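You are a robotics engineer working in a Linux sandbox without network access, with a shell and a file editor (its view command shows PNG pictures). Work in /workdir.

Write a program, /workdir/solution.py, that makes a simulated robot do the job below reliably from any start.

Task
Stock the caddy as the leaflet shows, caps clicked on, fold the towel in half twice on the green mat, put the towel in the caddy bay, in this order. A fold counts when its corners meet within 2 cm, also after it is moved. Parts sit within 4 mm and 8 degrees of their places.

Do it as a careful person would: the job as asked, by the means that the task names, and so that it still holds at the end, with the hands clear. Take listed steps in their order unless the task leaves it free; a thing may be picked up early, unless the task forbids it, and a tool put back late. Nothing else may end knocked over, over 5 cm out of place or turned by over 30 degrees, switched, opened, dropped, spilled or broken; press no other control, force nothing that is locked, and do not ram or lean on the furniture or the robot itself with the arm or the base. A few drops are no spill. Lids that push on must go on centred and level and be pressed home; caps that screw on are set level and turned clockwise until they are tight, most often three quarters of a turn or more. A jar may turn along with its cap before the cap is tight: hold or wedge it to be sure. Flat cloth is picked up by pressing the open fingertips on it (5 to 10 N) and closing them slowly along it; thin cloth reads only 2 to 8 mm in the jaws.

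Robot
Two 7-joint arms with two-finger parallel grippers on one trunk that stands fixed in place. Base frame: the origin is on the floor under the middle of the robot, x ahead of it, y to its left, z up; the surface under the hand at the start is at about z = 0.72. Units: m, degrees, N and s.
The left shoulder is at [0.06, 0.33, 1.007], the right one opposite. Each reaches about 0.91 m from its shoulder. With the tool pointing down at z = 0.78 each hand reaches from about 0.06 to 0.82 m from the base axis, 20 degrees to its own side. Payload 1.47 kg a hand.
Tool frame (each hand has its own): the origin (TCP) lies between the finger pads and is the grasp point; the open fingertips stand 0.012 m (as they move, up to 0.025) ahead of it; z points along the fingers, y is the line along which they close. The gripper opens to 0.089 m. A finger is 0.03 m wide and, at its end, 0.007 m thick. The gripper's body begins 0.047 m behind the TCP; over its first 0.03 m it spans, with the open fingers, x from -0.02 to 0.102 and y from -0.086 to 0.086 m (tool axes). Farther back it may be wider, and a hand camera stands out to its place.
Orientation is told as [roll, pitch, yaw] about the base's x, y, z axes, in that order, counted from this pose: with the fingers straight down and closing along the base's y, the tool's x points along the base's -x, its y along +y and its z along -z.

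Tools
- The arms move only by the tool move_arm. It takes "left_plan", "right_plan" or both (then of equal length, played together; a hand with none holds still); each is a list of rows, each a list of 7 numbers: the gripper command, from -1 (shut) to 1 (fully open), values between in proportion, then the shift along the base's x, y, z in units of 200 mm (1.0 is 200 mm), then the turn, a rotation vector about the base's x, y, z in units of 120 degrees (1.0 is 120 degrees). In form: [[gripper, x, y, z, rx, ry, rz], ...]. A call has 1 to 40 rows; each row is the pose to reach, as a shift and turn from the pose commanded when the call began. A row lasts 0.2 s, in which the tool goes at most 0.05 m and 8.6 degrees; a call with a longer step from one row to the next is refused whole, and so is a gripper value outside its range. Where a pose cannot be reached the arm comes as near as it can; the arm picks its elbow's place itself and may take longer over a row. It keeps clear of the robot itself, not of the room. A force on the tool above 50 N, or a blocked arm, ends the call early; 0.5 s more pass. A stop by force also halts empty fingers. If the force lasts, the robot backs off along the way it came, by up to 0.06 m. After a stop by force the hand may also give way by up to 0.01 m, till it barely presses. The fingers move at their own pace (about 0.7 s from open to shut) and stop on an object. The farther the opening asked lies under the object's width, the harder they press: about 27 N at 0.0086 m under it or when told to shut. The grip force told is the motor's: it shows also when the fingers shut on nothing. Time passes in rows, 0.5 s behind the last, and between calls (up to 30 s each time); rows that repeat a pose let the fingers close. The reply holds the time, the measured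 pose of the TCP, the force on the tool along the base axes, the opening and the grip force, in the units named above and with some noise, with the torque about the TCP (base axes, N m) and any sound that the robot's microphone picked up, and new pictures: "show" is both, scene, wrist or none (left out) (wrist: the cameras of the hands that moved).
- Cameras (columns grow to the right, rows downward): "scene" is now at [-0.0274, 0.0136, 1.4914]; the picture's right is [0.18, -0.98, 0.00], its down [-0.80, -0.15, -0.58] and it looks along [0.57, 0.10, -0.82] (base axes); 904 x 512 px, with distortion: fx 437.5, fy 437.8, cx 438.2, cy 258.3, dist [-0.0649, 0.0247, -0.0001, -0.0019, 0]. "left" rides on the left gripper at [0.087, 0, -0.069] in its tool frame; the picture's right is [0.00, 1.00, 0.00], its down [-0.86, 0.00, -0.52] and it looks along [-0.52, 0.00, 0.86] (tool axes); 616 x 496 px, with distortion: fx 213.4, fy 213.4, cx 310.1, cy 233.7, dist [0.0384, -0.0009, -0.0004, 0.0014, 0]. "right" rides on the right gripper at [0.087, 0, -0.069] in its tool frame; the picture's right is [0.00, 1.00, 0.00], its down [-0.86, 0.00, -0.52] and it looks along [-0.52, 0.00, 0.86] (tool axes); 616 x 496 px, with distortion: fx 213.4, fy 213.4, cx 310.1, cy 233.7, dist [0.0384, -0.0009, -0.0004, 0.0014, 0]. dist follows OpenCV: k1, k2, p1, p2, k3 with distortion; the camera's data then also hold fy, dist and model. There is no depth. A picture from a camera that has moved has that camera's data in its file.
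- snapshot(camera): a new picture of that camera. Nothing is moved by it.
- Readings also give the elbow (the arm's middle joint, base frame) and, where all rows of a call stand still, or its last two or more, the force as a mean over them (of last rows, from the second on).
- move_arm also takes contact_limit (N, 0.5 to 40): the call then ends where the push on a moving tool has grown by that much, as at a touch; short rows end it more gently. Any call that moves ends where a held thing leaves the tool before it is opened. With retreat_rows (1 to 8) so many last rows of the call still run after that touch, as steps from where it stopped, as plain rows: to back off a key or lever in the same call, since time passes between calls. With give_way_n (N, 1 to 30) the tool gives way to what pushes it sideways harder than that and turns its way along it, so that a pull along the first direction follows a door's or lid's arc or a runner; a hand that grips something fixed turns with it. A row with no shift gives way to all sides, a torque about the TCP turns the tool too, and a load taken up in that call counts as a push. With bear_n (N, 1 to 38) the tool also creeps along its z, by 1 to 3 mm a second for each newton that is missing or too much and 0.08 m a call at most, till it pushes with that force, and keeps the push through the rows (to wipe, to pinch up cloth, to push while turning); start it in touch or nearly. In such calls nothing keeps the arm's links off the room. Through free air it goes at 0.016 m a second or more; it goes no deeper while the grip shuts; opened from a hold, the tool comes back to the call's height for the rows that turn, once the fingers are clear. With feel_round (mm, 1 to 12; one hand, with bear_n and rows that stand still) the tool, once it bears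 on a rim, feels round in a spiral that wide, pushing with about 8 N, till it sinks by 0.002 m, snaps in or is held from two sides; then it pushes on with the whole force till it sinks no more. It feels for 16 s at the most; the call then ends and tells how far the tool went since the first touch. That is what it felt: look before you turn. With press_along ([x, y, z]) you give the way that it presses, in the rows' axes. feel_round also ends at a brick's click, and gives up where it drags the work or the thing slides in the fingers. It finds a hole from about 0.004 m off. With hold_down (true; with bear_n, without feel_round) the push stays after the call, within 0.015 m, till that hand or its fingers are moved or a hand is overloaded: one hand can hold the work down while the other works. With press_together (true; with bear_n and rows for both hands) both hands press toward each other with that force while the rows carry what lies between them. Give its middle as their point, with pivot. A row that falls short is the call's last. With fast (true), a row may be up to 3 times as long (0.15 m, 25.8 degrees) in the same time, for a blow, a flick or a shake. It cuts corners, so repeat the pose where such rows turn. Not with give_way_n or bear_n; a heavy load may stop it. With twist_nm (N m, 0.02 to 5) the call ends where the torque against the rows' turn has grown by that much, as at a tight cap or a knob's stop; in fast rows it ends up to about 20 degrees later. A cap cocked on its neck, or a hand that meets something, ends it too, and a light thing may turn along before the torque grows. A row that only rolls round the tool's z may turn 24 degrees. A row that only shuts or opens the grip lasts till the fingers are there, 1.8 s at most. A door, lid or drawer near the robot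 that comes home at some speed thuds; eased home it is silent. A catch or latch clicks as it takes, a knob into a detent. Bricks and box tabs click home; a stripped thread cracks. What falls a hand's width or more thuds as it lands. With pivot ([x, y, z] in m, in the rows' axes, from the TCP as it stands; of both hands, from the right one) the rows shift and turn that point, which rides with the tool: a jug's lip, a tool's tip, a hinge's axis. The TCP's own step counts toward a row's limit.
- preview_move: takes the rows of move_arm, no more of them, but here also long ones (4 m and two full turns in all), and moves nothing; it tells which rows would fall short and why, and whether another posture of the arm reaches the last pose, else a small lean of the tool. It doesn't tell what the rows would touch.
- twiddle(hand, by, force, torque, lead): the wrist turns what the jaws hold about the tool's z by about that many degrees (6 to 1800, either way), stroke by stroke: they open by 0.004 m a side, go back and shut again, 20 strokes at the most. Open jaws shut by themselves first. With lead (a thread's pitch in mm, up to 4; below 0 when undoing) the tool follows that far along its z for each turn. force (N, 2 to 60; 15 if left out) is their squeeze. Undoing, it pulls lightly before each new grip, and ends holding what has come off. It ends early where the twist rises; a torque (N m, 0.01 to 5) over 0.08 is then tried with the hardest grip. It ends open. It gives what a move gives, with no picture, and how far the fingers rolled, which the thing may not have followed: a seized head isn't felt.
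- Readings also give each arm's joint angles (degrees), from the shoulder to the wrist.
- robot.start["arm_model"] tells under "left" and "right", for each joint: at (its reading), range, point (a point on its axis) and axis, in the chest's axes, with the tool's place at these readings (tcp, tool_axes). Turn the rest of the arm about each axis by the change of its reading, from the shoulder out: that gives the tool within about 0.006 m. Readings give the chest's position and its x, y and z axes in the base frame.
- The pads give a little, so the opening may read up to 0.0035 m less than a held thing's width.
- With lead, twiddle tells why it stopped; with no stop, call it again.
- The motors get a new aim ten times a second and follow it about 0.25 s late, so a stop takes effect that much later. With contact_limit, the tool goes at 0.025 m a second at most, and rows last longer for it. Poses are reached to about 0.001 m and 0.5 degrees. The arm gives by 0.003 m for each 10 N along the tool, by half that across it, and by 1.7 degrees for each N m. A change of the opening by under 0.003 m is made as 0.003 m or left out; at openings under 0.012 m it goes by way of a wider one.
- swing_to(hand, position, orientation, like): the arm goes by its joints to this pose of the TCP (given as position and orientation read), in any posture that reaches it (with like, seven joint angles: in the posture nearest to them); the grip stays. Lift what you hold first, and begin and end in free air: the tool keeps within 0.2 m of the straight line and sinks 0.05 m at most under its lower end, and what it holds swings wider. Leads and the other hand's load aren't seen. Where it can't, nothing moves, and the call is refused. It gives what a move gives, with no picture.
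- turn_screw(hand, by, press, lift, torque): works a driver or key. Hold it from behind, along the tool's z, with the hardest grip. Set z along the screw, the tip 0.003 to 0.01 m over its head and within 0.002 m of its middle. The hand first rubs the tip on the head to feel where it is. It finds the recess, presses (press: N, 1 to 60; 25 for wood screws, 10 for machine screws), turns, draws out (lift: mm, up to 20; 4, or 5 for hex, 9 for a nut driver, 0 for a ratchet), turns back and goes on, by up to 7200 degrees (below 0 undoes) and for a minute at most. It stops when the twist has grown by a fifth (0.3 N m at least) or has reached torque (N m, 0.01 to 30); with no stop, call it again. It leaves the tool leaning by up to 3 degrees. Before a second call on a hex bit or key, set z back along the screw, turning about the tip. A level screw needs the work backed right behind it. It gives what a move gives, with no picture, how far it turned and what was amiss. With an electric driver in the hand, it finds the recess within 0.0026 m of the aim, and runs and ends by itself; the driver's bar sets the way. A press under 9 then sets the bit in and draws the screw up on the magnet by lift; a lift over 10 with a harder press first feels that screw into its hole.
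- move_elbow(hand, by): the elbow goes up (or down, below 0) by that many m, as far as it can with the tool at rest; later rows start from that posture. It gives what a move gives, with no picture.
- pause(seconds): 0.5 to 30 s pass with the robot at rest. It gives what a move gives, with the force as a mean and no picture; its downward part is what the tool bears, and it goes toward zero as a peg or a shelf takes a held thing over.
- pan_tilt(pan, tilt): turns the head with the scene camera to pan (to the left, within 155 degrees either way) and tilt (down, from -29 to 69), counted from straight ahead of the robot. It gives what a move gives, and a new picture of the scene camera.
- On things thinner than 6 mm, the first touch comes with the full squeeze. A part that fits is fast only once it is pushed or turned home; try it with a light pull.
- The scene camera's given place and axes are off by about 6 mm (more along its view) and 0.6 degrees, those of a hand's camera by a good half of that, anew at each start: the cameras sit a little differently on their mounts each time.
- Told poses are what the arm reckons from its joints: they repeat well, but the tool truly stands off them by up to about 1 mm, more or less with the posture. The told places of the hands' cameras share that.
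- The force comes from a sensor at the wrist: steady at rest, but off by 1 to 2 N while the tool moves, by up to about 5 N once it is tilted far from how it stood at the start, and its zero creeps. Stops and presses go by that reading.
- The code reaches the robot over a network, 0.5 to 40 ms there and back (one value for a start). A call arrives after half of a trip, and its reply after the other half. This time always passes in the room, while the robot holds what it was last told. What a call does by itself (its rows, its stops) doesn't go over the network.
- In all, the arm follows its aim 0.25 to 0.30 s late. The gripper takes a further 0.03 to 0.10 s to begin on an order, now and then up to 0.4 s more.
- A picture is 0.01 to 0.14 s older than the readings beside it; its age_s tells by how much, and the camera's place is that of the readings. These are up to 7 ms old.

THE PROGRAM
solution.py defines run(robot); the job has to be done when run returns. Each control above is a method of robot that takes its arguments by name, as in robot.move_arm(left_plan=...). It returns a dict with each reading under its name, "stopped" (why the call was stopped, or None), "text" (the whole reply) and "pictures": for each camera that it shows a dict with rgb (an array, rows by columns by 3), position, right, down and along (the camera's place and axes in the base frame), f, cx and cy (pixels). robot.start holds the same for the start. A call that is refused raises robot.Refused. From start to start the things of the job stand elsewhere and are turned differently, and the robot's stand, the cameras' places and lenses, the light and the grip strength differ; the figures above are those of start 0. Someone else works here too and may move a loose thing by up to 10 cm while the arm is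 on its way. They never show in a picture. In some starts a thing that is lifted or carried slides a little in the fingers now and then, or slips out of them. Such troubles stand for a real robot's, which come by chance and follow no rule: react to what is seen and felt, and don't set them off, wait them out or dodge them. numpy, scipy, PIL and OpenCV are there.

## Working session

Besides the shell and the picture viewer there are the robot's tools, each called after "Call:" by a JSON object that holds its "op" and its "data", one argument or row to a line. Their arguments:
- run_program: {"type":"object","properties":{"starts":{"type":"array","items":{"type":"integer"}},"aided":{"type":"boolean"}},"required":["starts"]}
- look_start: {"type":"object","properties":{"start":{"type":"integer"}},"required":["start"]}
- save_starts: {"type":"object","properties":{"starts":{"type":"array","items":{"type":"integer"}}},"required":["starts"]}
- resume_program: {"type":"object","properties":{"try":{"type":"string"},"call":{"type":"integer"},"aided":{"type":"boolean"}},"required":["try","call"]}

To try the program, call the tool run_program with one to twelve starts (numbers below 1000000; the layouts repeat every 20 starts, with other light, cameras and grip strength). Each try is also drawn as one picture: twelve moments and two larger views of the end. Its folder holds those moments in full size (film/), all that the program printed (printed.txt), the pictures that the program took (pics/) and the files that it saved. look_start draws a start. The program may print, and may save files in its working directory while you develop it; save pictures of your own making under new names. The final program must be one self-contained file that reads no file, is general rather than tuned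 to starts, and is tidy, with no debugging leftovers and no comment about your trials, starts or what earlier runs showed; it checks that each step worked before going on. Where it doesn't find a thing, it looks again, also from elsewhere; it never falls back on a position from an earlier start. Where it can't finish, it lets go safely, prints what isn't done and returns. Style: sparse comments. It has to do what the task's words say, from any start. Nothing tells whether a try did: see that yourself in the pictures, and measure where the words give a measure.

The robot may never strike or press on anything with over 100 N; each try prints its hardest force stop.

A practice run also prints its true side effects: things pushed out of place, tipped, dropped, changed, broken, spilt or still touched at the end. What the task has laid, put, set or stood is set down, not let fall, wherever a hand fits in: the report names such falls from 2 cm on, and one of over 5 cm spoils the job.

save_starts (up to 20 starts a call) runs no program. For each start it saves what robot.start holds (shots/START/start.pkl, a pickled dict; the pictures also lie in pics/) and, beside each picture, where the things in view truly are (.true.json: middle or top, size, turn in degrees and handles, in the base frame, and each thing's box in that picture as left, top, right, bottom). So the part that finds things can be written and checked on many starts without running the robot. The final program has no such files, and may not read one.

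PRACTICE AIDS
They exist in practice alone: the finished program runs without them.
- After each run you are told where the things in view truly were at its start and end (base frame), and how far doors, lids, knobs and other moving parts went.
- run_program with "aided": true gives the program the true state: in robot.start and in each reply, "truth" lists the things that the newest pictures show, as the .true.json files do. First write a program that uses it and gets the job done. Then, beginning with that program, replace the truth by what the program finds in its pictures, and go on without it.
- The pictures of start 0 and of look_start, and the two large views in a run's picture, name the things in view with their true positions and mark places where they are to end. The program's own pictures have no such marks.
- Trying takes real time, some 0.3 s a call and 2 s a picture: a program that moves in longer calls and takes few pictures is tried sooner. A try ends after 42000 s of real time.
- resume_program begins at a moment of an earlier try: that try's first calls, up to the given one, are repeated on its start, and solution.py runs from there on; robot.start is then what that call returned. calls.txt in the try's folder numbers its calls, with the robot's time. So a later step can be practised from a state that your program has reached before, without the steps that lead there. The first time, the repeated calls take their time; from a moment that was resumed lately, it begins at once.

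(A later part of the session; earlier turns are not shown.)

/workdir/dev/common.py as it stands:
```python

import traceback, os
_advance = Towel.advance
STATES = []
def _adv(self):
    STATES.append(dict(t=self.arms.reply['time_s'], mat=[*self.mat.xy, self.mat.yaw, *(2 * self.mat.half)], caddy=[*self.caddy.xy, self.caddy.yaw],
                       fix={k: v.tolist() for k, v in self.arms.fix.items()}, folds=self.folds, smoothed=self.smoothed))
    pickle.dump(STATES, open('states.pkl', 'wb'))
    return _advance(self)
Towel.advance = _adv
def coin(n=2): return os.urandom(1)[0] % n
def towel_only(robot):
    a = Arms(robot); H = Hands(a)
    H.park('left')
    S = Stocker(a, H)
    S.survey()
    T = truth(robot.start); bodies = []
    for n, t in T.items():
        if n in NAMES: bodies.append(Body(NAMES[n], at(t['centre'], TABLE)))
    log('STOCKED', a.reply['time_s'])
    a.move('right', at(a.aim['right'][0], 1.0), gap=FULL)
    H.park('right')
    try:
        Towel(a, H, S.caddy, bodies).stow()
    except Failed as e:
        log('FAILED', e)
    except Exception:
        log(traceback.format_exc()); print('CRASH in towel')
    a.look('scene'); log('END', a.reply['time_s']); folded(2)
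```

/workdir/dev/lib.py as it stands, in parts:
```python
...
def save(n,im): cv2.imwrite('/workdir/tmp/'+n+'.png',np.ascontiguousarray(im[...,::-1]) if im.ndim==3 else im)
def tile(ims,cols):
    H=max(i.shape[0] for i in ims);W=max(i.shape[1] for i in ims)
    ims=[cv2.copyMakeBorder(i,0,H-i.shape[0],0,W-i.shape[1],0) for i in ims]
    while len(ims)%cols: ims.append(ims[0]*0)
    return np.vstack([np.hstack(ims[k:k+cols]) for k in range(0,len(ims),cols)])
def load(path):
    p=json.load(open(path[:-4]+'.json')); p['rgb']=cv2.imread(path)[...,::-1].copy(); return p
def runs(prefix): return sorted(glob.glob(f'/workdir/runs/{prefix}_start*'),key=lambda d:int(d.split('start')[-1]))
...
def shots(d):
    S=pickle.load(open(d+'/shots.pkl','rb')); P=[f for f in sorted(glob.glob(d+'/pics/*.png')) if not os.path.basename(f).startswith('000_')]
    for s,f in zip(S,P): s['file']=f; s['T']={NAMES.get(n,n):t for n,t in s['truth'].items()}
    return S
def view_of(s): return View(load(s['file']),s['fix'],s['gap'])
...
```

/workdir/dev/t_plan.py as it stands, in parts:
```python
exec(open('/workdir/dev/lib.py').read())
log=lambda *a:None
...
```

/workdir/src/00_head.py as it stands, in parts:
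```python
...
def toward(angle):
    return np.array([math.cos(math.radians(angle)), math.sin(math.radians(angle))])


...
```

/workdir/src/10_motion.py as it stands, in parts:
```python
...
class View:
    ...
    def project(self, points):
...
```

```bash
cd /workdir; for s in 161 163 174 170; do echo "=== $s"; grep -E "transfer|now|plan|!!|MISSED|ROLL|wall|FAILED|inspected|found" runs/034_start$s/log.txt | cut -c1-175 | awk '{a[NR]=$0} END{for(i=1;i<=NR;i++){ if (a[i] ~ /MISSED|FAILED|ROLL|wall/) for(j=i-4;j<=i+2;j++) p[j]=1}; c=0; for(i=1;i<=NR;i++) if(p[i] && c++<30) print a[i]}'; done
```

```text
=== 161
 inspected red cap [0.1 1.2 0.5 tilt 0] [0. 0. 1.] 1.59
plan red cap pitch 15 foot [-0.007  0.     0.041] -165 -165 [ 0.757 -0.217  0.865] [0. 0. 1.]
plan green bottle pitch 0 foot [0.    0.    0.067] -180 -180 [ 0.682 -0.285  0.725] [0. 0. 1.]
   !! 352.0 ['heard: thud', 'stopped in row 11 (right hand): the held thing left the tool; the commanded pose is now the measured one'] [[-25, 32, 46, 82, -23, 76, 23]]
MISSED the green bottle slipped out
 found green bottle [-6.2 1.1 0.0 tilt 90] [0.2 1.  0. ] 1.0
 inspected green bottle [-0.5 0.5 0.0 tilt 90] [0.02 1.   0.  ] 1.4
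plan green bottle pitch 0 foot [0.    0.    0.067] -180 -180 [ 0.682 -0.285  0.725] [0. 0. 1.]
plan blue bottle pitch 0 foot [0.    0.    0.067] -30 -30 [ 0.685 -0.214  0.725] [0. 0. 1.]
transfer green cap -38 [0.007 0.    0.038] -240 -240.0 [ 0.696 -0.087  0.738] [-0.5  0.9  0. ]
   !! 508.4 ['stopped in row 19 (right hand): the held thing left the tool; the commanded pose is now the measured one'] [[40, 65, -3, 59, -51, 75, 121]]
MISSED the green cap slipped out
 found green cap [61.9 145.4 4.6 tilt 0] [0.  0.8 0.5] 0.79
 inspected green cap [133.1 158.6 -9.7 tilt 0] [-0.06 -0.99  0.15] 0.69
ROLL green cap
FAILED there is no room for the fingers
=== 163
 inspected green cap [1.3 1.7 -0.5 tilt 90] [0. 0. 1.] 1.28
   now [0.389, -0.005, 0.734] 90 -91.0 goal [0.392 0.05  0.735]
plan green cap pitch 15 foot [-0.007  0.     0.041] -165 -165 [ 0.634 -0.335  0.808] [0. 0. 1.]
   !! 391.8 ['heard: thud, thud, thud', 'stopped in row 11 (right hand): the held thing left the tool; the commanded pose is now the measured one'] [[19, -11, 20, 136, -3, 41,
MISSED the green cap slipped out
 found green cap [890.7 -655.3 724.4 tilt 90] [-0.  -0.8 -0.5] 0.75
 inspected green cap [961.1 -646.8 707.5 tilt 90] [ 1.   -0.02  0.02] 0.58
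 inspected green cap [827.7 -1070.5 723.1 tilt 90 OLD] [ 0.91 -0.02 -0.42] 0.26
 inspected green cap [959.5 -647.0 707.7 tilt 90 OLD] [ 0.97  0.01 -0.25] 0.6
 inspected green cap [532.4 -645.5 712.3 tilt 90 OLD] [-0.02  0.98 -0.19] 0.58
FAILED the green cap was not found
=== 174
 inspected lid [-0.4 0.5 0.5 tilt 0] [0. 0. 1.] 1.48
plan lid pitch 15 foot [-0.005  0.     0.029] -135 -135 [ 0.78  -0.438  0.796] [0. 0. 1.]
transfer red cap -38 [0.007 0.    0.038] -180 -150.0 [ 0.708 -0.226  0.738] [-0.9 -0.5  0. ]
   !! 214.1 ['heard: thud', 'stopped in row 8 (right hand): the held thing left the tool; the commanded pose is now the measured one'] [[0, 9, -1, 117, 6, 73, -11]]
MISSED the red cap slipped out
   !! 215.3 ['heard: thud'] [[0, 5, -2, 111, 5, 84, -10]]
 found red cap None None 0.0
 found blue cap [-0.4 -0.4 0.5 tilt 0] [0. 0. 1.] 0.85
 inspected red cap None None 0.0
FAILED the red cap was not found
=== 170
 inspected blue cap [0.3 -0.2 -0.5 tilt 90] [0. 0. 1.] 1.35
   now [0.554, -0.15, 0.734] 90 -150.0 goal [ 0.554 -0.15   0.733]
no transfer blue cap
plan blue cap pitch 15 foot [-0.007  0.     0.041] -165 -165 [ 0.757 -0.174  0.808] [0. 0. 1.]
MISSED the blue cap did not go in
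plan blue cap pitch 15 foot [-0.007  0.     0.041] -165 -165 [ 0.757 -0.174  0.808] [0. 0. 1.]
MISSED the blue cap did not go in
plan blue cap pitch 15 foot [-0.007  0.     0.041] -165 -165 [ 0.757 -0.174  0.808] [0. 0. 1.]
MISSED the blue cap did not go in
plan blue cap pitch 15 foot [-0.007  0.     0.041] -165 -165 [ 0.757 -0.174  0.808] [0. 0. 1.]
MISSED the blue cap did not go in
plan blue cap pitch 15 foot [-0.007  0.     0.041] -165 -165 [ 0.757 -0.174  0.808] [0. 0. 1.]
MISSED the blue cap did not go in
plan blue cap pitch 15 foot [-0.007  0.     0.041] -165 -165 [ 0.757 -0.174  0.808] [0. 0. 1.]
MISSED the blue cap did not go in
plan blue cap pitch 15 foot [-0.007  0.     0.041] -165 -165 [ 0.757 -0.174  0.808] [0. 0. 1.]
MISSED the blue cap did not go in
plan blue cap pitch 15 foot [-0.007  0.     0.041] -165 -165 [ 0.757 -0.174  0.808] [0. 0. 1.]
MISSED the blue cap did not go in
plan blue cap pitch 15 foot [-0.007  0.     0.041] -165 -165 [ 0.757 -0.174  0.808] [0. 0. 1.]
MISSED the blue cap did not go in
plan blue cap pitch 15 foot [-0.007  0.     0.041] -165 -165 [ 0.757 -0.174  0.808] [0. 0. 1.]
MISSED the blue cap did not go in
plan blue cap pitch 15 foot [-0.007  0.     0.041] -165 -165 [ 0.757 -0.174  0.808] [0. 0. 1.]
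MISSED the blue cap did not go in
plan blue cap pitch 15 foot [-0.007  0.     0.041] -165 -165 [ 0.757 -0.174  0.808] [0. 0. 1.]
MISSED the blue cap did not go in
plan blue cap pitch 15 foot [-0.007  0.     0.041] -165 -165 [ 0.757 -0.174  0.808] [0. 0. 1.]
MISSED the blue cap did not go in
plan blue cap pitch 15 foot [-0.007  0.     0.041] -165 -165 [ 0.757 -0.174  0.808] [0. 0. 1.]
```

```bash
cd /workdir/dev && cat > t_caps.py <<'E'
exec(open('/workdir/dev/lib.py').read())
ims=[]
for d in runs('034'):
    S=shots(d)
    for c in pickle.load(open(d+'/caps.pkl','rb')):
        s=S[c['k']]; t=s['T'].get(c['name'])
        if not t: continue
        v=view_of(s); p=v.project(np.array(t['centre'])); dist=np.linalg.norm(v.pos-t['centre']); h=int(213*(.024 if c['name']!='lid' else .036)/dist)
        im=cv2.getRectSubPix(v.rgb,(2*h,2*h),tuple(map(float,p))); im=cv2.resize(im,(84,84),interpolation=cv2.INTER_CUBIC)
        side='c' if toward(c['nose'])@c['axis'][:2]>.5 else 'o' if toward(c['nose'])@c['axis'][:2]<-.5 else ''
        cv2.putText(im,f"{c['tag'][0]}{side} {t['tilt']} {dist*100:.0f}",(1,9),0,.33,(0,0,0),1); ims.append(im)
print(len(ims)); save('a',tile(ims,16))
E
python3 t_caps.py; grep -h "^ inspected.*\(cap\|lid\)" ../runs/034*/log.txt | sed -E 's/\[.*tilt ([0-9]+).*\] \[(.*)\]/\1 \2/' | awk '{z=$(NF-1); t=$(NF-4); n=($2=="lid")?"lid":"cap"; print n, t, (z>0.9)?"up":"lying"}' | sort | uniq -c
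```

```text
110
      1 cap 0 lying
     11 cap 0 up
      3 cap 180 up
     17 cap 90 lying
      2 cap 90 up
      1 cap red up
      5 lid 0 up
      1 lid 180 up
      6 lid 90 lying
```

View /workdir/tmp/a.png

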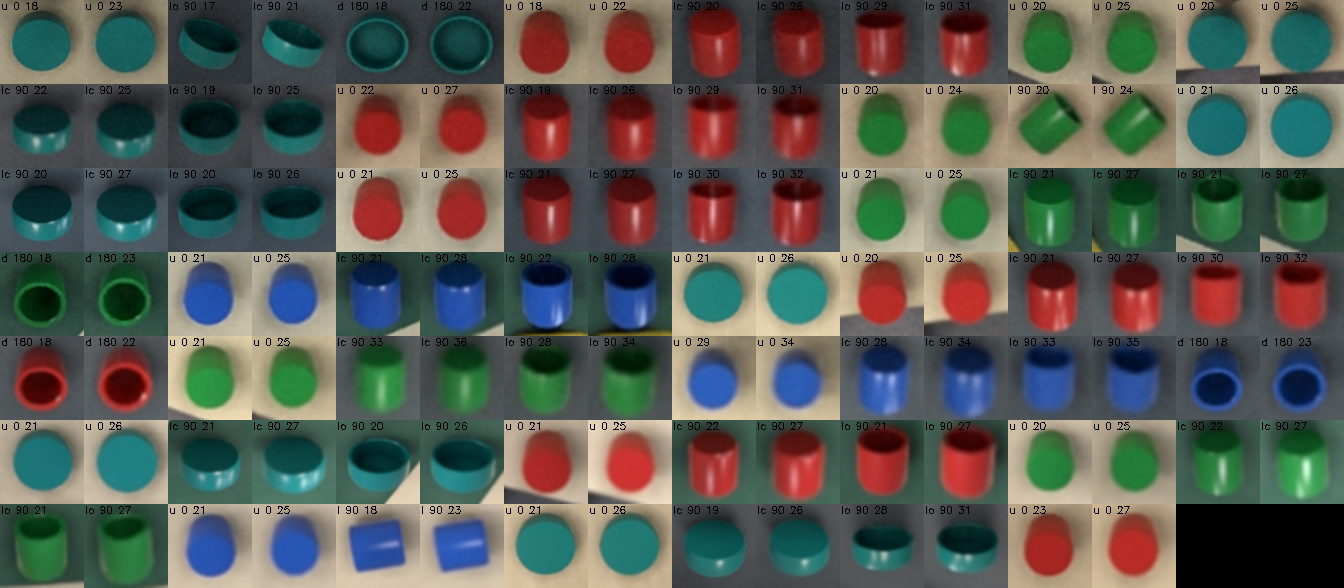

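```bash
cd /workdir && wc -l src/*.py dev/common.py dev/dbg.py && cat src/00_head.py && cat src/60_towel.py
```

```text
   67 src/00_head.py
  185 src/10_motion.py
  140 src/20_caddy.py
  297 src/30_parts.py
   89 src/35_grips.py
  164 src/40_mat.py
   71 src/50_cloth.py
  369 src/60_towel.py
  382 src/70_stock.py
   29 dev/common.py
  111 dev/dbg.py
 1904 total
"""Stock the cleaning caddy, fold the towel twice on the mat and lay it in the caddy's bay."""
import functools
import itertools
import math

import cv2
import numpy as np
from scipy import ndimage, optimize, stats
from scipy.spatial.transform import Rotation as Rot

TABLE = 0.72
MAT = TABLE + 0.002
HANDS = ('left', 'right')
SIDES = {'left': 1, 'right': -1}
FULL = 0.089
TOOL_AT_REST = np.diag([-1.0, 1.0, -1.0])
UP = np.array([0.0, 0.0, 1.0])


class Failed(Exception):
    """The job can't be finished."""


class Missed(Exception):
    """A step went wrong, but can be tried again after a fresh look."""


def unit(v):
    return np.asarray(v, float) / max(np.linalg.norm(v), 1e-12)


def at(xy, z):
    return np.array([xy[0], xy[1], z], float)


def heading(v):
    return math.degrees(math.atan2(v[1], v[0]))


def toward(angle):
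    return np.array([math.cos(math.radians(angle)), math.sin(math.radians(angle))])


def wrap(angle):
    return (angle + 180) % 360 - 180


def turn2(angle):
    c, s = toward(angle)
    return np.array([[c, -s], [s, c]])


def attitude(yaw, pitch=0.0):
    return Rot.from_euler('xyz', [0, pitch, yaw], degrees=True)


def lean(tilt, direction):
    """Rotation that swings the fingers by tilt degrees toward a compass direction."""
    return Rot.from_rotvec(at(toward(direction - 90), 0) * math.radians(tilt))


def split(rot):
    """A hand's rotation as a lean (rotation vector) and a yaw."""
    axis = rot.apply(UP)
    tilt = unit(np.cross(UP, axis)) * math.acos(np.clip(axis[2], -1, 1))
    return tilt, math.degrees((Rot.from_rotvec(-tilt) * rot).as_rotvec()[2])



# ---------------------------------------------------------------- the towel

LONG, SHORT = 0.36, 0.3
HOLDS = 0.0012
HIGH = 0.98
PITCH = 25
HEM = 0.045
# Compass directions of the towel's diagonal, of its length when spread and of the first crease, chosen to suit the arms' reach.
DIAGONAL, SPREAD, CREASE = 105, -15, 120
# How two hands stand on a line from the right to the left one: each nose's turn from that line, and the pitch.
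FACING = ((-180, PITCH), (0, PITCH))
HANGING = ((-180, 0), (0, 0))
AHEAD = ((-135, PITCH), (-45, PITCH))
IN_LINE = ((0, 0), (0, 45))
APART = ((0, -15), (0, 20))
IN_BAY = ((0, -25), (0, 0))


def over(point, height, nose, pitch, roll=0):
    """The stance that has the fingers' lowest corners at a height over the mat."""
    return at(point, MAT + height + FINGER * abs(toward(pitch)[1])), nose, pitch, roll


def pair(middle, height, line, span, form, roll=0):
    return {hand: over(middle + side * toward(line) * span / 2, height, line + turn, pitch, roll)
            for (hand, side), (turn, pitch) in zip(SIDES.items(), form)}


class Towel:
    def __init__(self, arms, hands, caddy, bodies):
        self.arms, self.hands, self.caddy, self.bodies = arms, hands, caddy, bodies
        self.mat, self.holding = None, set()
        self.folds, self.smoothed = 0, 0

    def go(self, ways, **options):
        arms, hands = self.arms, self.hands
        hands.go(ways, **options)
        if any(arms.opening(hand) < HOLDS for hand in self.holding):
            raise Missed('the towel slipped out')
        if 'contact_limit' not in options and any(np.linalg.norm(hands.tip(h) - way[-1][0]) > 0.015 for h, way in ways.items()):
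            raise Missed('a hand did not get there')

    def both(self, stances, **options):
        self.go({hand: [stance[hand] for stance in stances] for hand in HANDS}, **options)

    def enter(self, stances):
        for hand, (tip, nose, pitch, _) in stances.items():
            if not self.hands.enter(hand, at(tip, HIGH), nose, pitch):
                raise Missed('a hand did not get there')

    def held(self):
        """The middle, direction and length of the line between the fingertips."""
        left, right = (self.hands.tip(hand)[:2] for hand in HANDS)
        return (left + right) / 2, heading(left - right), np.linalg.norm(left - right)

    def withdraw(self, which=HANDS):
        hands = self.hands
        busy = [hand for hand in which if hand not in hands.parked]
        if busy:
            hands.go({hand: [(at(hands.tip(hand), max(HIGH, hands.tip(hand)[2])),)] for hand in busy})
        for hand in busy[::-1] * 2:
            hands.park(hand)

    def survey(self):
        """Find the mat, and learn from its edges how the cameras are mounted."""
        arms, hands = self.arms, self.hands
        for turn in (0, 20, -20):
            if turn:
                arms.robot.pan_tilt(pan=10 + turn, tilt=55)
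            views = {'scene': [arms.look('scene')]}
            rough = spot_mat(views['scene'][0])
            if rough:
                break
        else:
            raise Failed('the mat was not found')
        for hand, side in SIDES.items():
            stances = [(at(rough.world(uv), z), side * nose, 0) for uv, z, nose in (
                ((-0.13, 0.1 * side - 0.04), HIGH, -50), ((-0.1, -0.06), 0.92, 30), ((-0.06, 0.05 * side - 0.02), HIGH, 100))]
            if hands.enter(hand, *stances[0]):
                views[hand] = [arms.look(hand)]
                for stance in stances[1:]:
                    hands.go({hand: [stance]})
                    views[hand].append(arms.look(hand))
            self.withdraw()
        self.mat, fixes = fit_mat(views, rough)
        arms.fix.update(fixes)
        log('mat', self.mat.xy.round(4), round(self.mat.yaw, 2), (self.mat.half * 2).round(4), {k: v.round(4).tolist() for k, v in fixes.items()})

    def outline(self):
        return towel_in(self.arms.look('scene'), self.mat.world([0, -0.12]), (0.3, 0.36), 0.002)

    def unmoved(self, outline):
        """Make sure that no mat shows where the towel was."""
        view = self.arms.look('scene')
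        shift = 0.008 * np.array([toward(angle) for angle in range(0, 360, 90)])
        bare = (view.sample(green_map(view), lifted(outline.points[::7, None] + shift, MAT)) > 0.5).all(1)
        if bare.mean() > 0.01:
            raise Missed('the towel was moved')

    def pinch(self, stances, gap, anchor=np.zeros(2)):
        """Pinch up the cloth under the stances; with an anchor direction, the finger on that side stands still."""
        arms = self.arms
        press = {'bear_n': 5.5, 'press_along': [0, 0, -1]}
        self.go({hand: [stance] for hand, stance in stances.items()}, gap=gap, step=0.02)
        arms.play({hand: [(*arms.aim[hand], gap)] * 5 for hand in stances}, **press)
        arms.play({hand: [(arms.aim[hand][0] + at(anchor * (gap - rest) / 2, 0), arms.aim[hand][1], rest)
                          for rest in np.linspace(gap, 0.015, 10)[1:]] for hand in stances}, **press)
        arms.play({hand: [(arms.aim[hand][0] + 0.005 * UP, arms.aim[hand][1], rest) for rest in (0.015, 0.015, 0)]
                   for hand in stances})
        self.hands.go({hand: [(self.hands.tip(hand) + 0.02 * UP,)] for hand in stances}, step=0.015)
        self.holding |= {hand for hand in stances if arms.opening(hand) >= HOLDS}
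        log('   pinch', arms.reply['time_s'], {h: arms.opening(h) for h in stances})
        return self.holding >= set(stances)

    def let_go(self, which, gap=0.04):
        """Open, and draw the fingers back along the pinched ridge."""
        hands = self.hands
        self.holding -= set(which)
        self.arms.play({hand: [(*self.arms.aim[hand], gap)] for hand in which})
        hands.go({hand: [(hands.tip(hand) + at(-back * toward(hands.bearing[hand][0]), up),)
                         for back, up in ((0.015, 0.012), (0.03, 0.07))] for hand in which}, step=0.02)

    def put_down(self):
        """Lay on the mat whatever the hands still hold."""
        hands = self.hands
        self.holding = {hand for hand in self.holding if self.arms.opening(hand) >= HOLDS}
        self.withdraw([hand for hand in HANDS if hand not in self.holding])
        if self.holding:
            tips = {hand: hands.tip(hand) for hand in self.holding}
            middle = np.mean(list(tips.values()), 0)
            shift = self.mat.world(np.clip(self.mat.local(middle[:2]), -0.13, 0.13)) - middle[:2]
            if np.linalg.norm(shift) > 0.03:
                hands.go({hand: [(at(tip, 1.05),), (at(tip[:2] + shift, 1.05),)] for hand, tip in tips.items()})
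            for z, options in ((min(middle[2], MAT + 0.08), {}), (MAT + 0.025, {'contact_limit': 6})):
                hands.go({hand: [(at(hands.tip(hand), z),)] for hand in tips}, **options)
            self.let_go(list(tips))

    # Spreading

    def stance_at(self, hand, tip, height, inset=0.02, skew=0):
        point, inward = tip
        outward = heading(point - self.arms.chain[hand].shoulder[:2])
        nose = outward + np.clip(wrap(inward + skew - outward), -135, 135)
        return over(point + inset * toward(inward + skew / 3) + FINGER * toward(nose), height, nose, PITCH)

    def scoop(self, hand, tip, skew=0):
        """Pinch a tip of the towel, (point, direction of the cloth), after a close look."""
        if hand in self.hands.parked:
            self.enter({hand: self.stance_at(hand, tip, 0)})
        self.go({hand: [self.stance_at(hand, tip, 0.12, 0, skew)]}, gap=0.06)
        for inset in (0.02, 0.025, 0.03):
            self.go({hand: [self.stance_at(hand, tip, 0.05, 0, skew)]}, gap=0.06)
            seen = towel_in(self.arms.look(hand), tip[0], 0.045, 0.001).tip(tip[1] + skew)
            log('  scoop', hand, seen[0].round(3), round(seen[1]), 'from', tip[0].round(3), round(tip[1]), nearest(seen[0]))
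            if np.linalg.norm(seen[0] - tip[0]) > 0.04:
                raise Missed('the towel is not where it was')
            self.go({hand: [self.stance_at(hand, seen, 0.04, inset, skew)]})
            if self.pinch({hand: self.stance_at(hand, seen, 0.004, inset, skew)}, 0.06):
                return
        raise Missed('the fingers caught no cloth')

    def loose_tip(self, outline):
        """The sharpest tip of the heap that the left hand has room to take."""
        def cost(tip):
            pos, rot = self.hands.pose('left', *self.stance_at('left', tip, 0.01))
            room = room_for(pos + np.vstack(hand_points(0.06)) @ tool_axes(rot).T, self.bodies, self.caddy)
            return abs(outline.angle(tip[0]) - 80) + 0.2 * abs(wrap(tip[1])) + 1000 * (room < 0.015)

        return min((outline.tip(inward) for inward in range(-120, 121, 15)), key=cost)

    def trail(self):
        """Let the towel hang from the left hand, and draw it out on the mat; returns the tip that hung lowest."""
        hands, mat = self.hands, self.mat
        start, way = mat.world([-0.21, -0.19]), toward(48)
        self.go({'left': [(at(hands.tip('left'), HIGH), hands.bearing['left'][0], 0), over(start, 0.47, -120, 0)]})
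        corners(self.arms)
        self.go({'left': [over(start + s * way, height, -120, 0) for s, height in ((0.04, 0.42), (0.48, 0.15))]}, step=0.03)
        return towel_in(self.arms.look('scene'), start + 0.2 * way, 0.2, 0.002).tip(48)

    def stretch(self, middle, height, line, most, form, limit):
        """Draw the hands apart until the cloth between them is taut; returns the span that leaves it just slack."""
        self.both([pair(middle, height, line, most, form)], step=0.005, contact_limit=limit)
        log('   span', round(self.held()[2], 3), [self.arms.opening(h) for h in HANDS])
        return self.held()[2] - 0.002 * limit

    def opposite_corners(self, outline):
        """Take two opposite corners: the tip that hangs lowest is a corner, and from that one the opposite corner."""
        tip = self.loose_tip(outline)
        for turn in range(4):
            self.scoop('left', tip)
            tip = self.trail()
            log('  tail', round(np.linalg.norm(tip[0] - self.hands.tip('left')[:2]), 3), round(tip[1]))
            if turn and np.linalg.norm(tip[0] - self.hands.tip('left')[:2]) > 0.32:
                return self.scoop('right', tip)
            self.put_down()
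            self.go({'left': [(at(self.hands.tip('left'), MAT + 0.18),)]})
            tip = self.outline().tip(48)
        raise Missed('no corner of the towel came free')

    def short_edge(self):
        """Lay the towel down folded along its diagonal, and move the nearer hand to the free corner that lies on top."""
        end, way = self.mat.world([0.04, 0.04]), toward(DIAGONAL - 90)
        middle, line, span = self.held()
        self.both([pair(middle, 0.17, line, span, HANGING), pair(end - 0.26 * way, 0.28, DIAGONAL, span, HANGING)])
        span = self.stretch(end - 0.26 * way, 0.28, DIAGONAL, 0.46, HANGING, 3)
        self.both([pair(end - s * way, height, DIAGONAL, span, HANGING) for s, height in
                   ((0.28, 0.24), (0.24, 0.2), (0.14, 0.15), (0.06, 0.09), (0, 0.018))], step=0.03)
        view = self.arms.look('scene')
        outline = towel_in(view, end - 0.17 * way, 0.13, 0.002)
        tips = {hand: outline.tip(DIAGONAL - 90 + 25 * side) for hand, side in SIDES.items()}
        middle = (tips['left'][0] + tips['right'][0]) / 2 + 0.05 * way
        seams = {hand: seam(view, middle, heading(self.hands.tip(hand)[:2] - tips[hand][0])) for hand in HANDS}
        hand = 'right' if seams['right'] > max(seams['left'], 0.015) else 'left'
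        log('  seams', {h: round(1000 * float(v)) for h, v in seams.items()}, hand, [nearest(t[0]) for t in tips.values()])
        self.let_go([hand])
        self.scoop(hand, tips[hand], -30 * SIDES[hand])

    def lay_out(self):
        """Let the towel hang from the ends of a short edge, and lay it out toward the robot."""
        end, way = self.mat.world([-0.165, 0.045]), toward(SPREAD)
        middle, line, span = self.held()
        span = min(span, 0.24)
        self.both([pair(middle + 0.06 * way, 0.17, line, span, AHEAD), pair(end + 0.31 * way, 0.38, SPREAD + 90, span, AHEAD)], step=0.03)
        span = self.stretch(end + 0.31 * way, 0.38, SPREAD + 90, 0.35, AHEAD, 1.5)
        corners(self.arms)
        self.both([pair(end + s * way, height, SPREAD + 90, span, AHEAD) for s, height in
                   ((0.34, 0.34), (0.32, 0.295), (0.24, 0.235), (0.14, 0.155), (0.04, 0.06), (0, 0.01))], step=0.03)
        self.finish_lay(end, span)

    def finish_lay(self, end, span):
        self.let_go(HANDS, 0.03)

    def free_edge(self, outline):
        """The two corners next to the robot if they are the ends of a short edge that lies open, else None."""
        tips = {hand: outline.tip(SPREAD - 45 * side) for hand, side in SIDES.items()}
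        length = np.linalg.norm(tips['left'][0] - tips['right'][0])
        log('   edge', round(length, 3), [round(outline.angle(t[0])) for t in tips.values()], 'area %.2f' % (outline.area / LONG / SHORT))
        square = all(abs(outline.angle(point) - 95) < 35 for point, _ in tips.values())
        return tips if square and -0.05 < length - SHORT < 0.015 and outline.area > 0.6 * LONG * SHORT else None

    # Folding

    def fold_once(self, quad):
        """Pinch the middles of the long edges, so that the halves hang together, and lay them down."""
        left, right = (corner + unit(near - corner) * LONG / 2 for corner, near in zip(quad.front, quad.back))
        middle, line, span = (left + right) / 2, heading(left - right), np.linalg.norm(left - right) - 0.014 - 2 * FINGER
        self.enter(pair(middle, 0, line, span + 0.06, FACING))
        self.both([pair(middle, 0.04, line, span, FACING)], gap=0.05)
        self.unmoved(quad.outline)
        if not self.pinch(pair(middle, 0.004, line, span, FACING), 0.05):
            raise Missed('the fingers caught no cloth')
        way = toward(CREASE + 90)
        start = self.mat.world([-0.06, -0.005]) - 0.11 * way
        self.both([pair(middle, 0.115, line, span, FACING), pair(start - 0.015 * way, 0.2, CREASE, span, FACING)], step=0.03)
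        span = self.stretch(start - 0.015 * way, 0.2, CREASE, SHORT, FACING, 1.5)
        corners(self.arms)
        self.both([pair(start + s * way, height, CREASE, span, FACING) for s, height in
                   ((0, 0.154), (0.03, 0.129), (0.165, 0.019), (0.175, 0.007))], step=0.02)
        self.let_go(HANDS, 0.022)

    def hem(self, quad, form, roll):
        """Gather the back edge with both hands, all layers together, leaving the rest as it lies."""
        edge = quad.back[::-1]
        line = heading(edge[0] - edge[1])
        way = toward(line + 90)
        left, right = (end - side * toward(line) * (0.012 + FINGER * toward(pitch)[0])
                       for end, side, (_, pitch) in zip(edge, SIDES.values(), form))
        middle, span = (left + right) / 2 + (HEM - 0.03) * way, np.linalg.norm(left - right)
        self.enter(pair(middle, 0, line, span + 0.1, form))
        self.both([pair(middle, 0.04, line, span, form, roll)], gap=0.06)
        self.unmoved(quad.outline)
        if not self.pinch(pair(middle, 0.004, line, span, form, roll), 0.06, way):
            raise Missed('the fingers caught no cloth')

    def comb(self, middle, height, line, span, form, way):
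        """Open, and stroke the gathered edge flat."""
        self.holding = set()
        self.arms.play({hand: [(*self.arms.aim[hand], 0.04)] for hand in HANDS})
        self.both([pair(middle + s * way, height + up, line, span, form) for s, up in ((0, 0.004), (0.08, 0))], step=0.01)
        self.both([pair(middle + 0.08 * way, height + 0.04, line, span, form)])

    def pat(self, middle, line, span, form):
        arms = self.arms
        self.both([pair(middle, height, line, span, form) for height in (0.06, 0.015)], gap=0, step=0.02)
        arms.play({hand: [(*arms.aim[hand], 0)] * 12 for hand in HANDS}, bear_n=18, press_along=[0, 0, -1])
        self.both([pair(middle, 0.06, line, span, form)], step=0.02)

    def fold_twice(self, quad):
        """Lay one end of the strip over onto the other."""
        edge, goal = quad.back[::-1], quad.front[::-1]
        self.hem(quad, IN_LINE, 5)
        middle, line, span = self.held()
        turned = heading(goal[0] - goal[1])
        way = toward(turned + 90)
        end = goal.mean(0) + (middle - edge.mean(0)) @ toward(line) * toward(turned) - (HEM + 0.007) * way
        radius = np.linalg.norm(end - middle) / 2
        self.both([pair(middle + (end - middle) * (1 - toward(angle)[0]) / 2, 0.015 + 0.85 * radius * toward(angle)[1],
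                        line + (turned - line) * angle / 180, span, IN_LINE) for angle in range(30, 180, 20)], step=0.02)
        spread_of(self.arms, 'placed', 'right')
        self.comb(end, 0.015, turned, span, IN_LINE, way)
        spread_of(self.arms, 'combed', 'right')
        self.pat(goal.mean(0) - 0.016 * way, turned, span + 0.015, IN_LINE)

    def carry(self, quad):
        """Take the folded towel by its crease and lay it in the bay, the same side up."""
        self.hem(quad, APART, 10)
        middle, line, span = self.held()
        bay = self.caddy.world(BAY)
        across = (self.caddy.yaw + 90) % 180
        way = toward(across - 90)
        self.both([pair(middle + s * toward(line + 90), height, line, span, APART) for s, height in ((0.03, 0.1), (0.05, 0.2))]
                  + [pair(bay - 0.085 * way + s * toward(across), height, across, span, IN_BAY) for s, height in ((0.1, 0.2), (0, 0.17))], step=0.03)
        spread_of(self.arms, 'hang')
        self.both([pair(bay + s * way, height, across, span, IN_BAY) for s, height in
                   ((-0.1, 0.135), (-0.075, 0.112), (-0.03, 0.07), (0.005, 0.03), (0.025, 0.02))], step=0.015)
        spread_of(self.arms, 'laid', 'right')
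        self.holding = set()
        self.arms.play({hand: [(*self.arms.aim[hand], 0.03)] for hand in HANDS})
        self.both([pair(bay + s * way, height, across, span, IN_BAY) for s, height in ((0.028, 0.035), (0.025, 0.07))], step=0.015)
        spread_of(self.arms, 'combed', 'right')
        self.both([pair(bay, 0.26, across, span + 0.04, IN_BAY)])

    def advance(self):
        """Do what the towel needs next; True once it is in the bay."""
        outline = self.outline()
        strip, flat = outline.quad(CREASE, 0.004 * self.folds), outline.quad(SPREAD, 0)
        log('STEP', self.arms.reply['time_s'], 'folds', self.folds, 'smoothed', self.smoothed)
        folded(self.folds)
        if self.folds == 2 and strip.fits((0.135, 0.17), (0.16, 0.205)):
            self.carry(strip)
            return True
        if self.folds == 1 and strip.fits((0.265, 0.32), (0.16, 0.2)):
            self.fold_twice(strip)
            self.folds = 2
            return False
        self.folds = 0
        if flat.fits((0.328, 0.38), (0.25, 0.315)) and flat.sides[3] > 0.285:
            self.fold_once(flat)
            self.folds, self.smoothed = 1, 0
            return False
        tips = self.smoothed < 1 and self.free_edge(outline)
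        if tips:
            self.smoothed += 1
            for hand in HANDS[::-1]:
                self.scoop(hand, tips[hand])
        else:
            self.smoothed = 0
            self.opposite_corners(outline)
            self.short_edge()
        self.lay_out()
        return False

    def stow(self):
        self.survey()
        for _ in range(ROUNDS):
            try:
                if self.advance():
                    return self.withdraw()
            except (Missed, self.arms.robot.Refused) as reason:
                print(f'Looking again: {reason}.')
                log('MISSED', self.arms.reply['time_s'], reason)
                self.put_down()
            self.withdraw()
        raise Failed('the towel could not be folded and laid in the bay')


ROUNDS = 9
```

```bash
cd /workdir && cat src/50_cloth.py
```

```text
# ---------------------------------------------------------------- fingertip moves

TIP = 0.025
FINGER = 0.015


def gentle(poses):
    return all(np.linalg.norm(b[0] - a[0]) < 0.048 and (b[1] * a[1].inv()).magnitude() < math.radians(8.2)
               for a, b in zip(poses, poses[1:]))


class Hands:
    """Moves of the fingertips. A stance is (tip, nose, pitch, roll): the compass direction of the hand's camera
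    side, how far the fingers point that way, and how far to the left of it. The hands lean further where their
    reach needs it."""

    def __init__(self, arms):
        self.arms = arms
        self.bearing, self.parked = {}, set()

    def tip(self, hand):
        pos, rot = self.arms.aim[hand]
        return pos - rot.apply(UP) * TIP

    def pose(self, hand, tip, nose, pitch, roll=0):
        rot = lean(roll, nose + 90) * attitude(nose + 180, pitch)
        return self.eased(hand, tip + rot.apply(UP) * TIP, rot)

    def eased(self, hand, pos, rot):
        tip = pos - rot.apply(UP) * TIP
        home, axis = self.arms.chain[hand].shoulder - tip, rot.apply(UP)
        far = np.linalg.norm(home)
        least, most = np.arccos(np.clip((far ** 2 + 0.27 ** 2 - np.array([0.3, 0.695]) ** 2) / (2 * far * 0.27), -1, 0.97))
        angle = math.acos(axis @ home / far)
        rot = Rot.from_rotvec(unit(np.cross(home, axis)) * (np.clip(angle, least, most) - angle)) * rot
        return tip + rot.apply(UP) * TIP, rot

    def enter(self, hand, tip, nose, pitch=0):
        arrived = self.arms.swing(hand, *self.pose(hand, np.array(tip, float), nose, pitch))
        if arrived:
            self.bearing[hand] = (nose, pitch, 0)
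            self.parked.discard(hand)
        return arrived

    def park(self, hand):
        if hand not in self.parked and self.enter(hand, [0.3, SIDES[hand] * 0.55, 1.03], 0):
            self.parked.add(hand)
        return hand in self.parked

    def go(self, ways, step=0.04, gap=None, **options):
        """Follow ways {hand: [stance, ...]} of equal length together; a stance may be cut short."""
        arms = self.arms
        rows = {h: [(*arms.aim[h], None)] for h in ways}
        last = {h: (self.tip(h), *self.bearing[h]) for h in ways}
        for goals in zip(*ways.values()):
            goals = {h: (np.array(goal[0], float), *goal[1:], *last[h][len(goal):]) for h, goal in zip(ways, goals)}
            least = max(math.ceil(np.linalg.norm(goals[h][0] - last[h][0]) / step - 1e-6) for h in ways) or 1
            for count in range(least, least + 60):
                legs = {h: [self.pose(h, *(a + (b - a) * t for a, b in zip(last[h], goals[h])))
                            for t in np.arange(1, count + 1) / count] for h in ways}
                if all(gentle(legs[h]) and gentle([self.pose(h, *last[h]), legs[h][0]]) for h in ways):
                    break
            for h in ways:
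                if not gentle([rows[h][-1], legs[h][0]]):
                    legs[h] = arms.line(h, *legs[h][0], start=rows[h][-1]) + legs[h][1:]
                rows[h] += [(*leg[:2], arms.gap[h] if gap is None else gap) for leg in legs[h]]
            last = goals
        self.bearing.update({h: last[h][1:] for h in ways})
        return arms.play({h: rows[h][1:] for h in ways}, **options)
```

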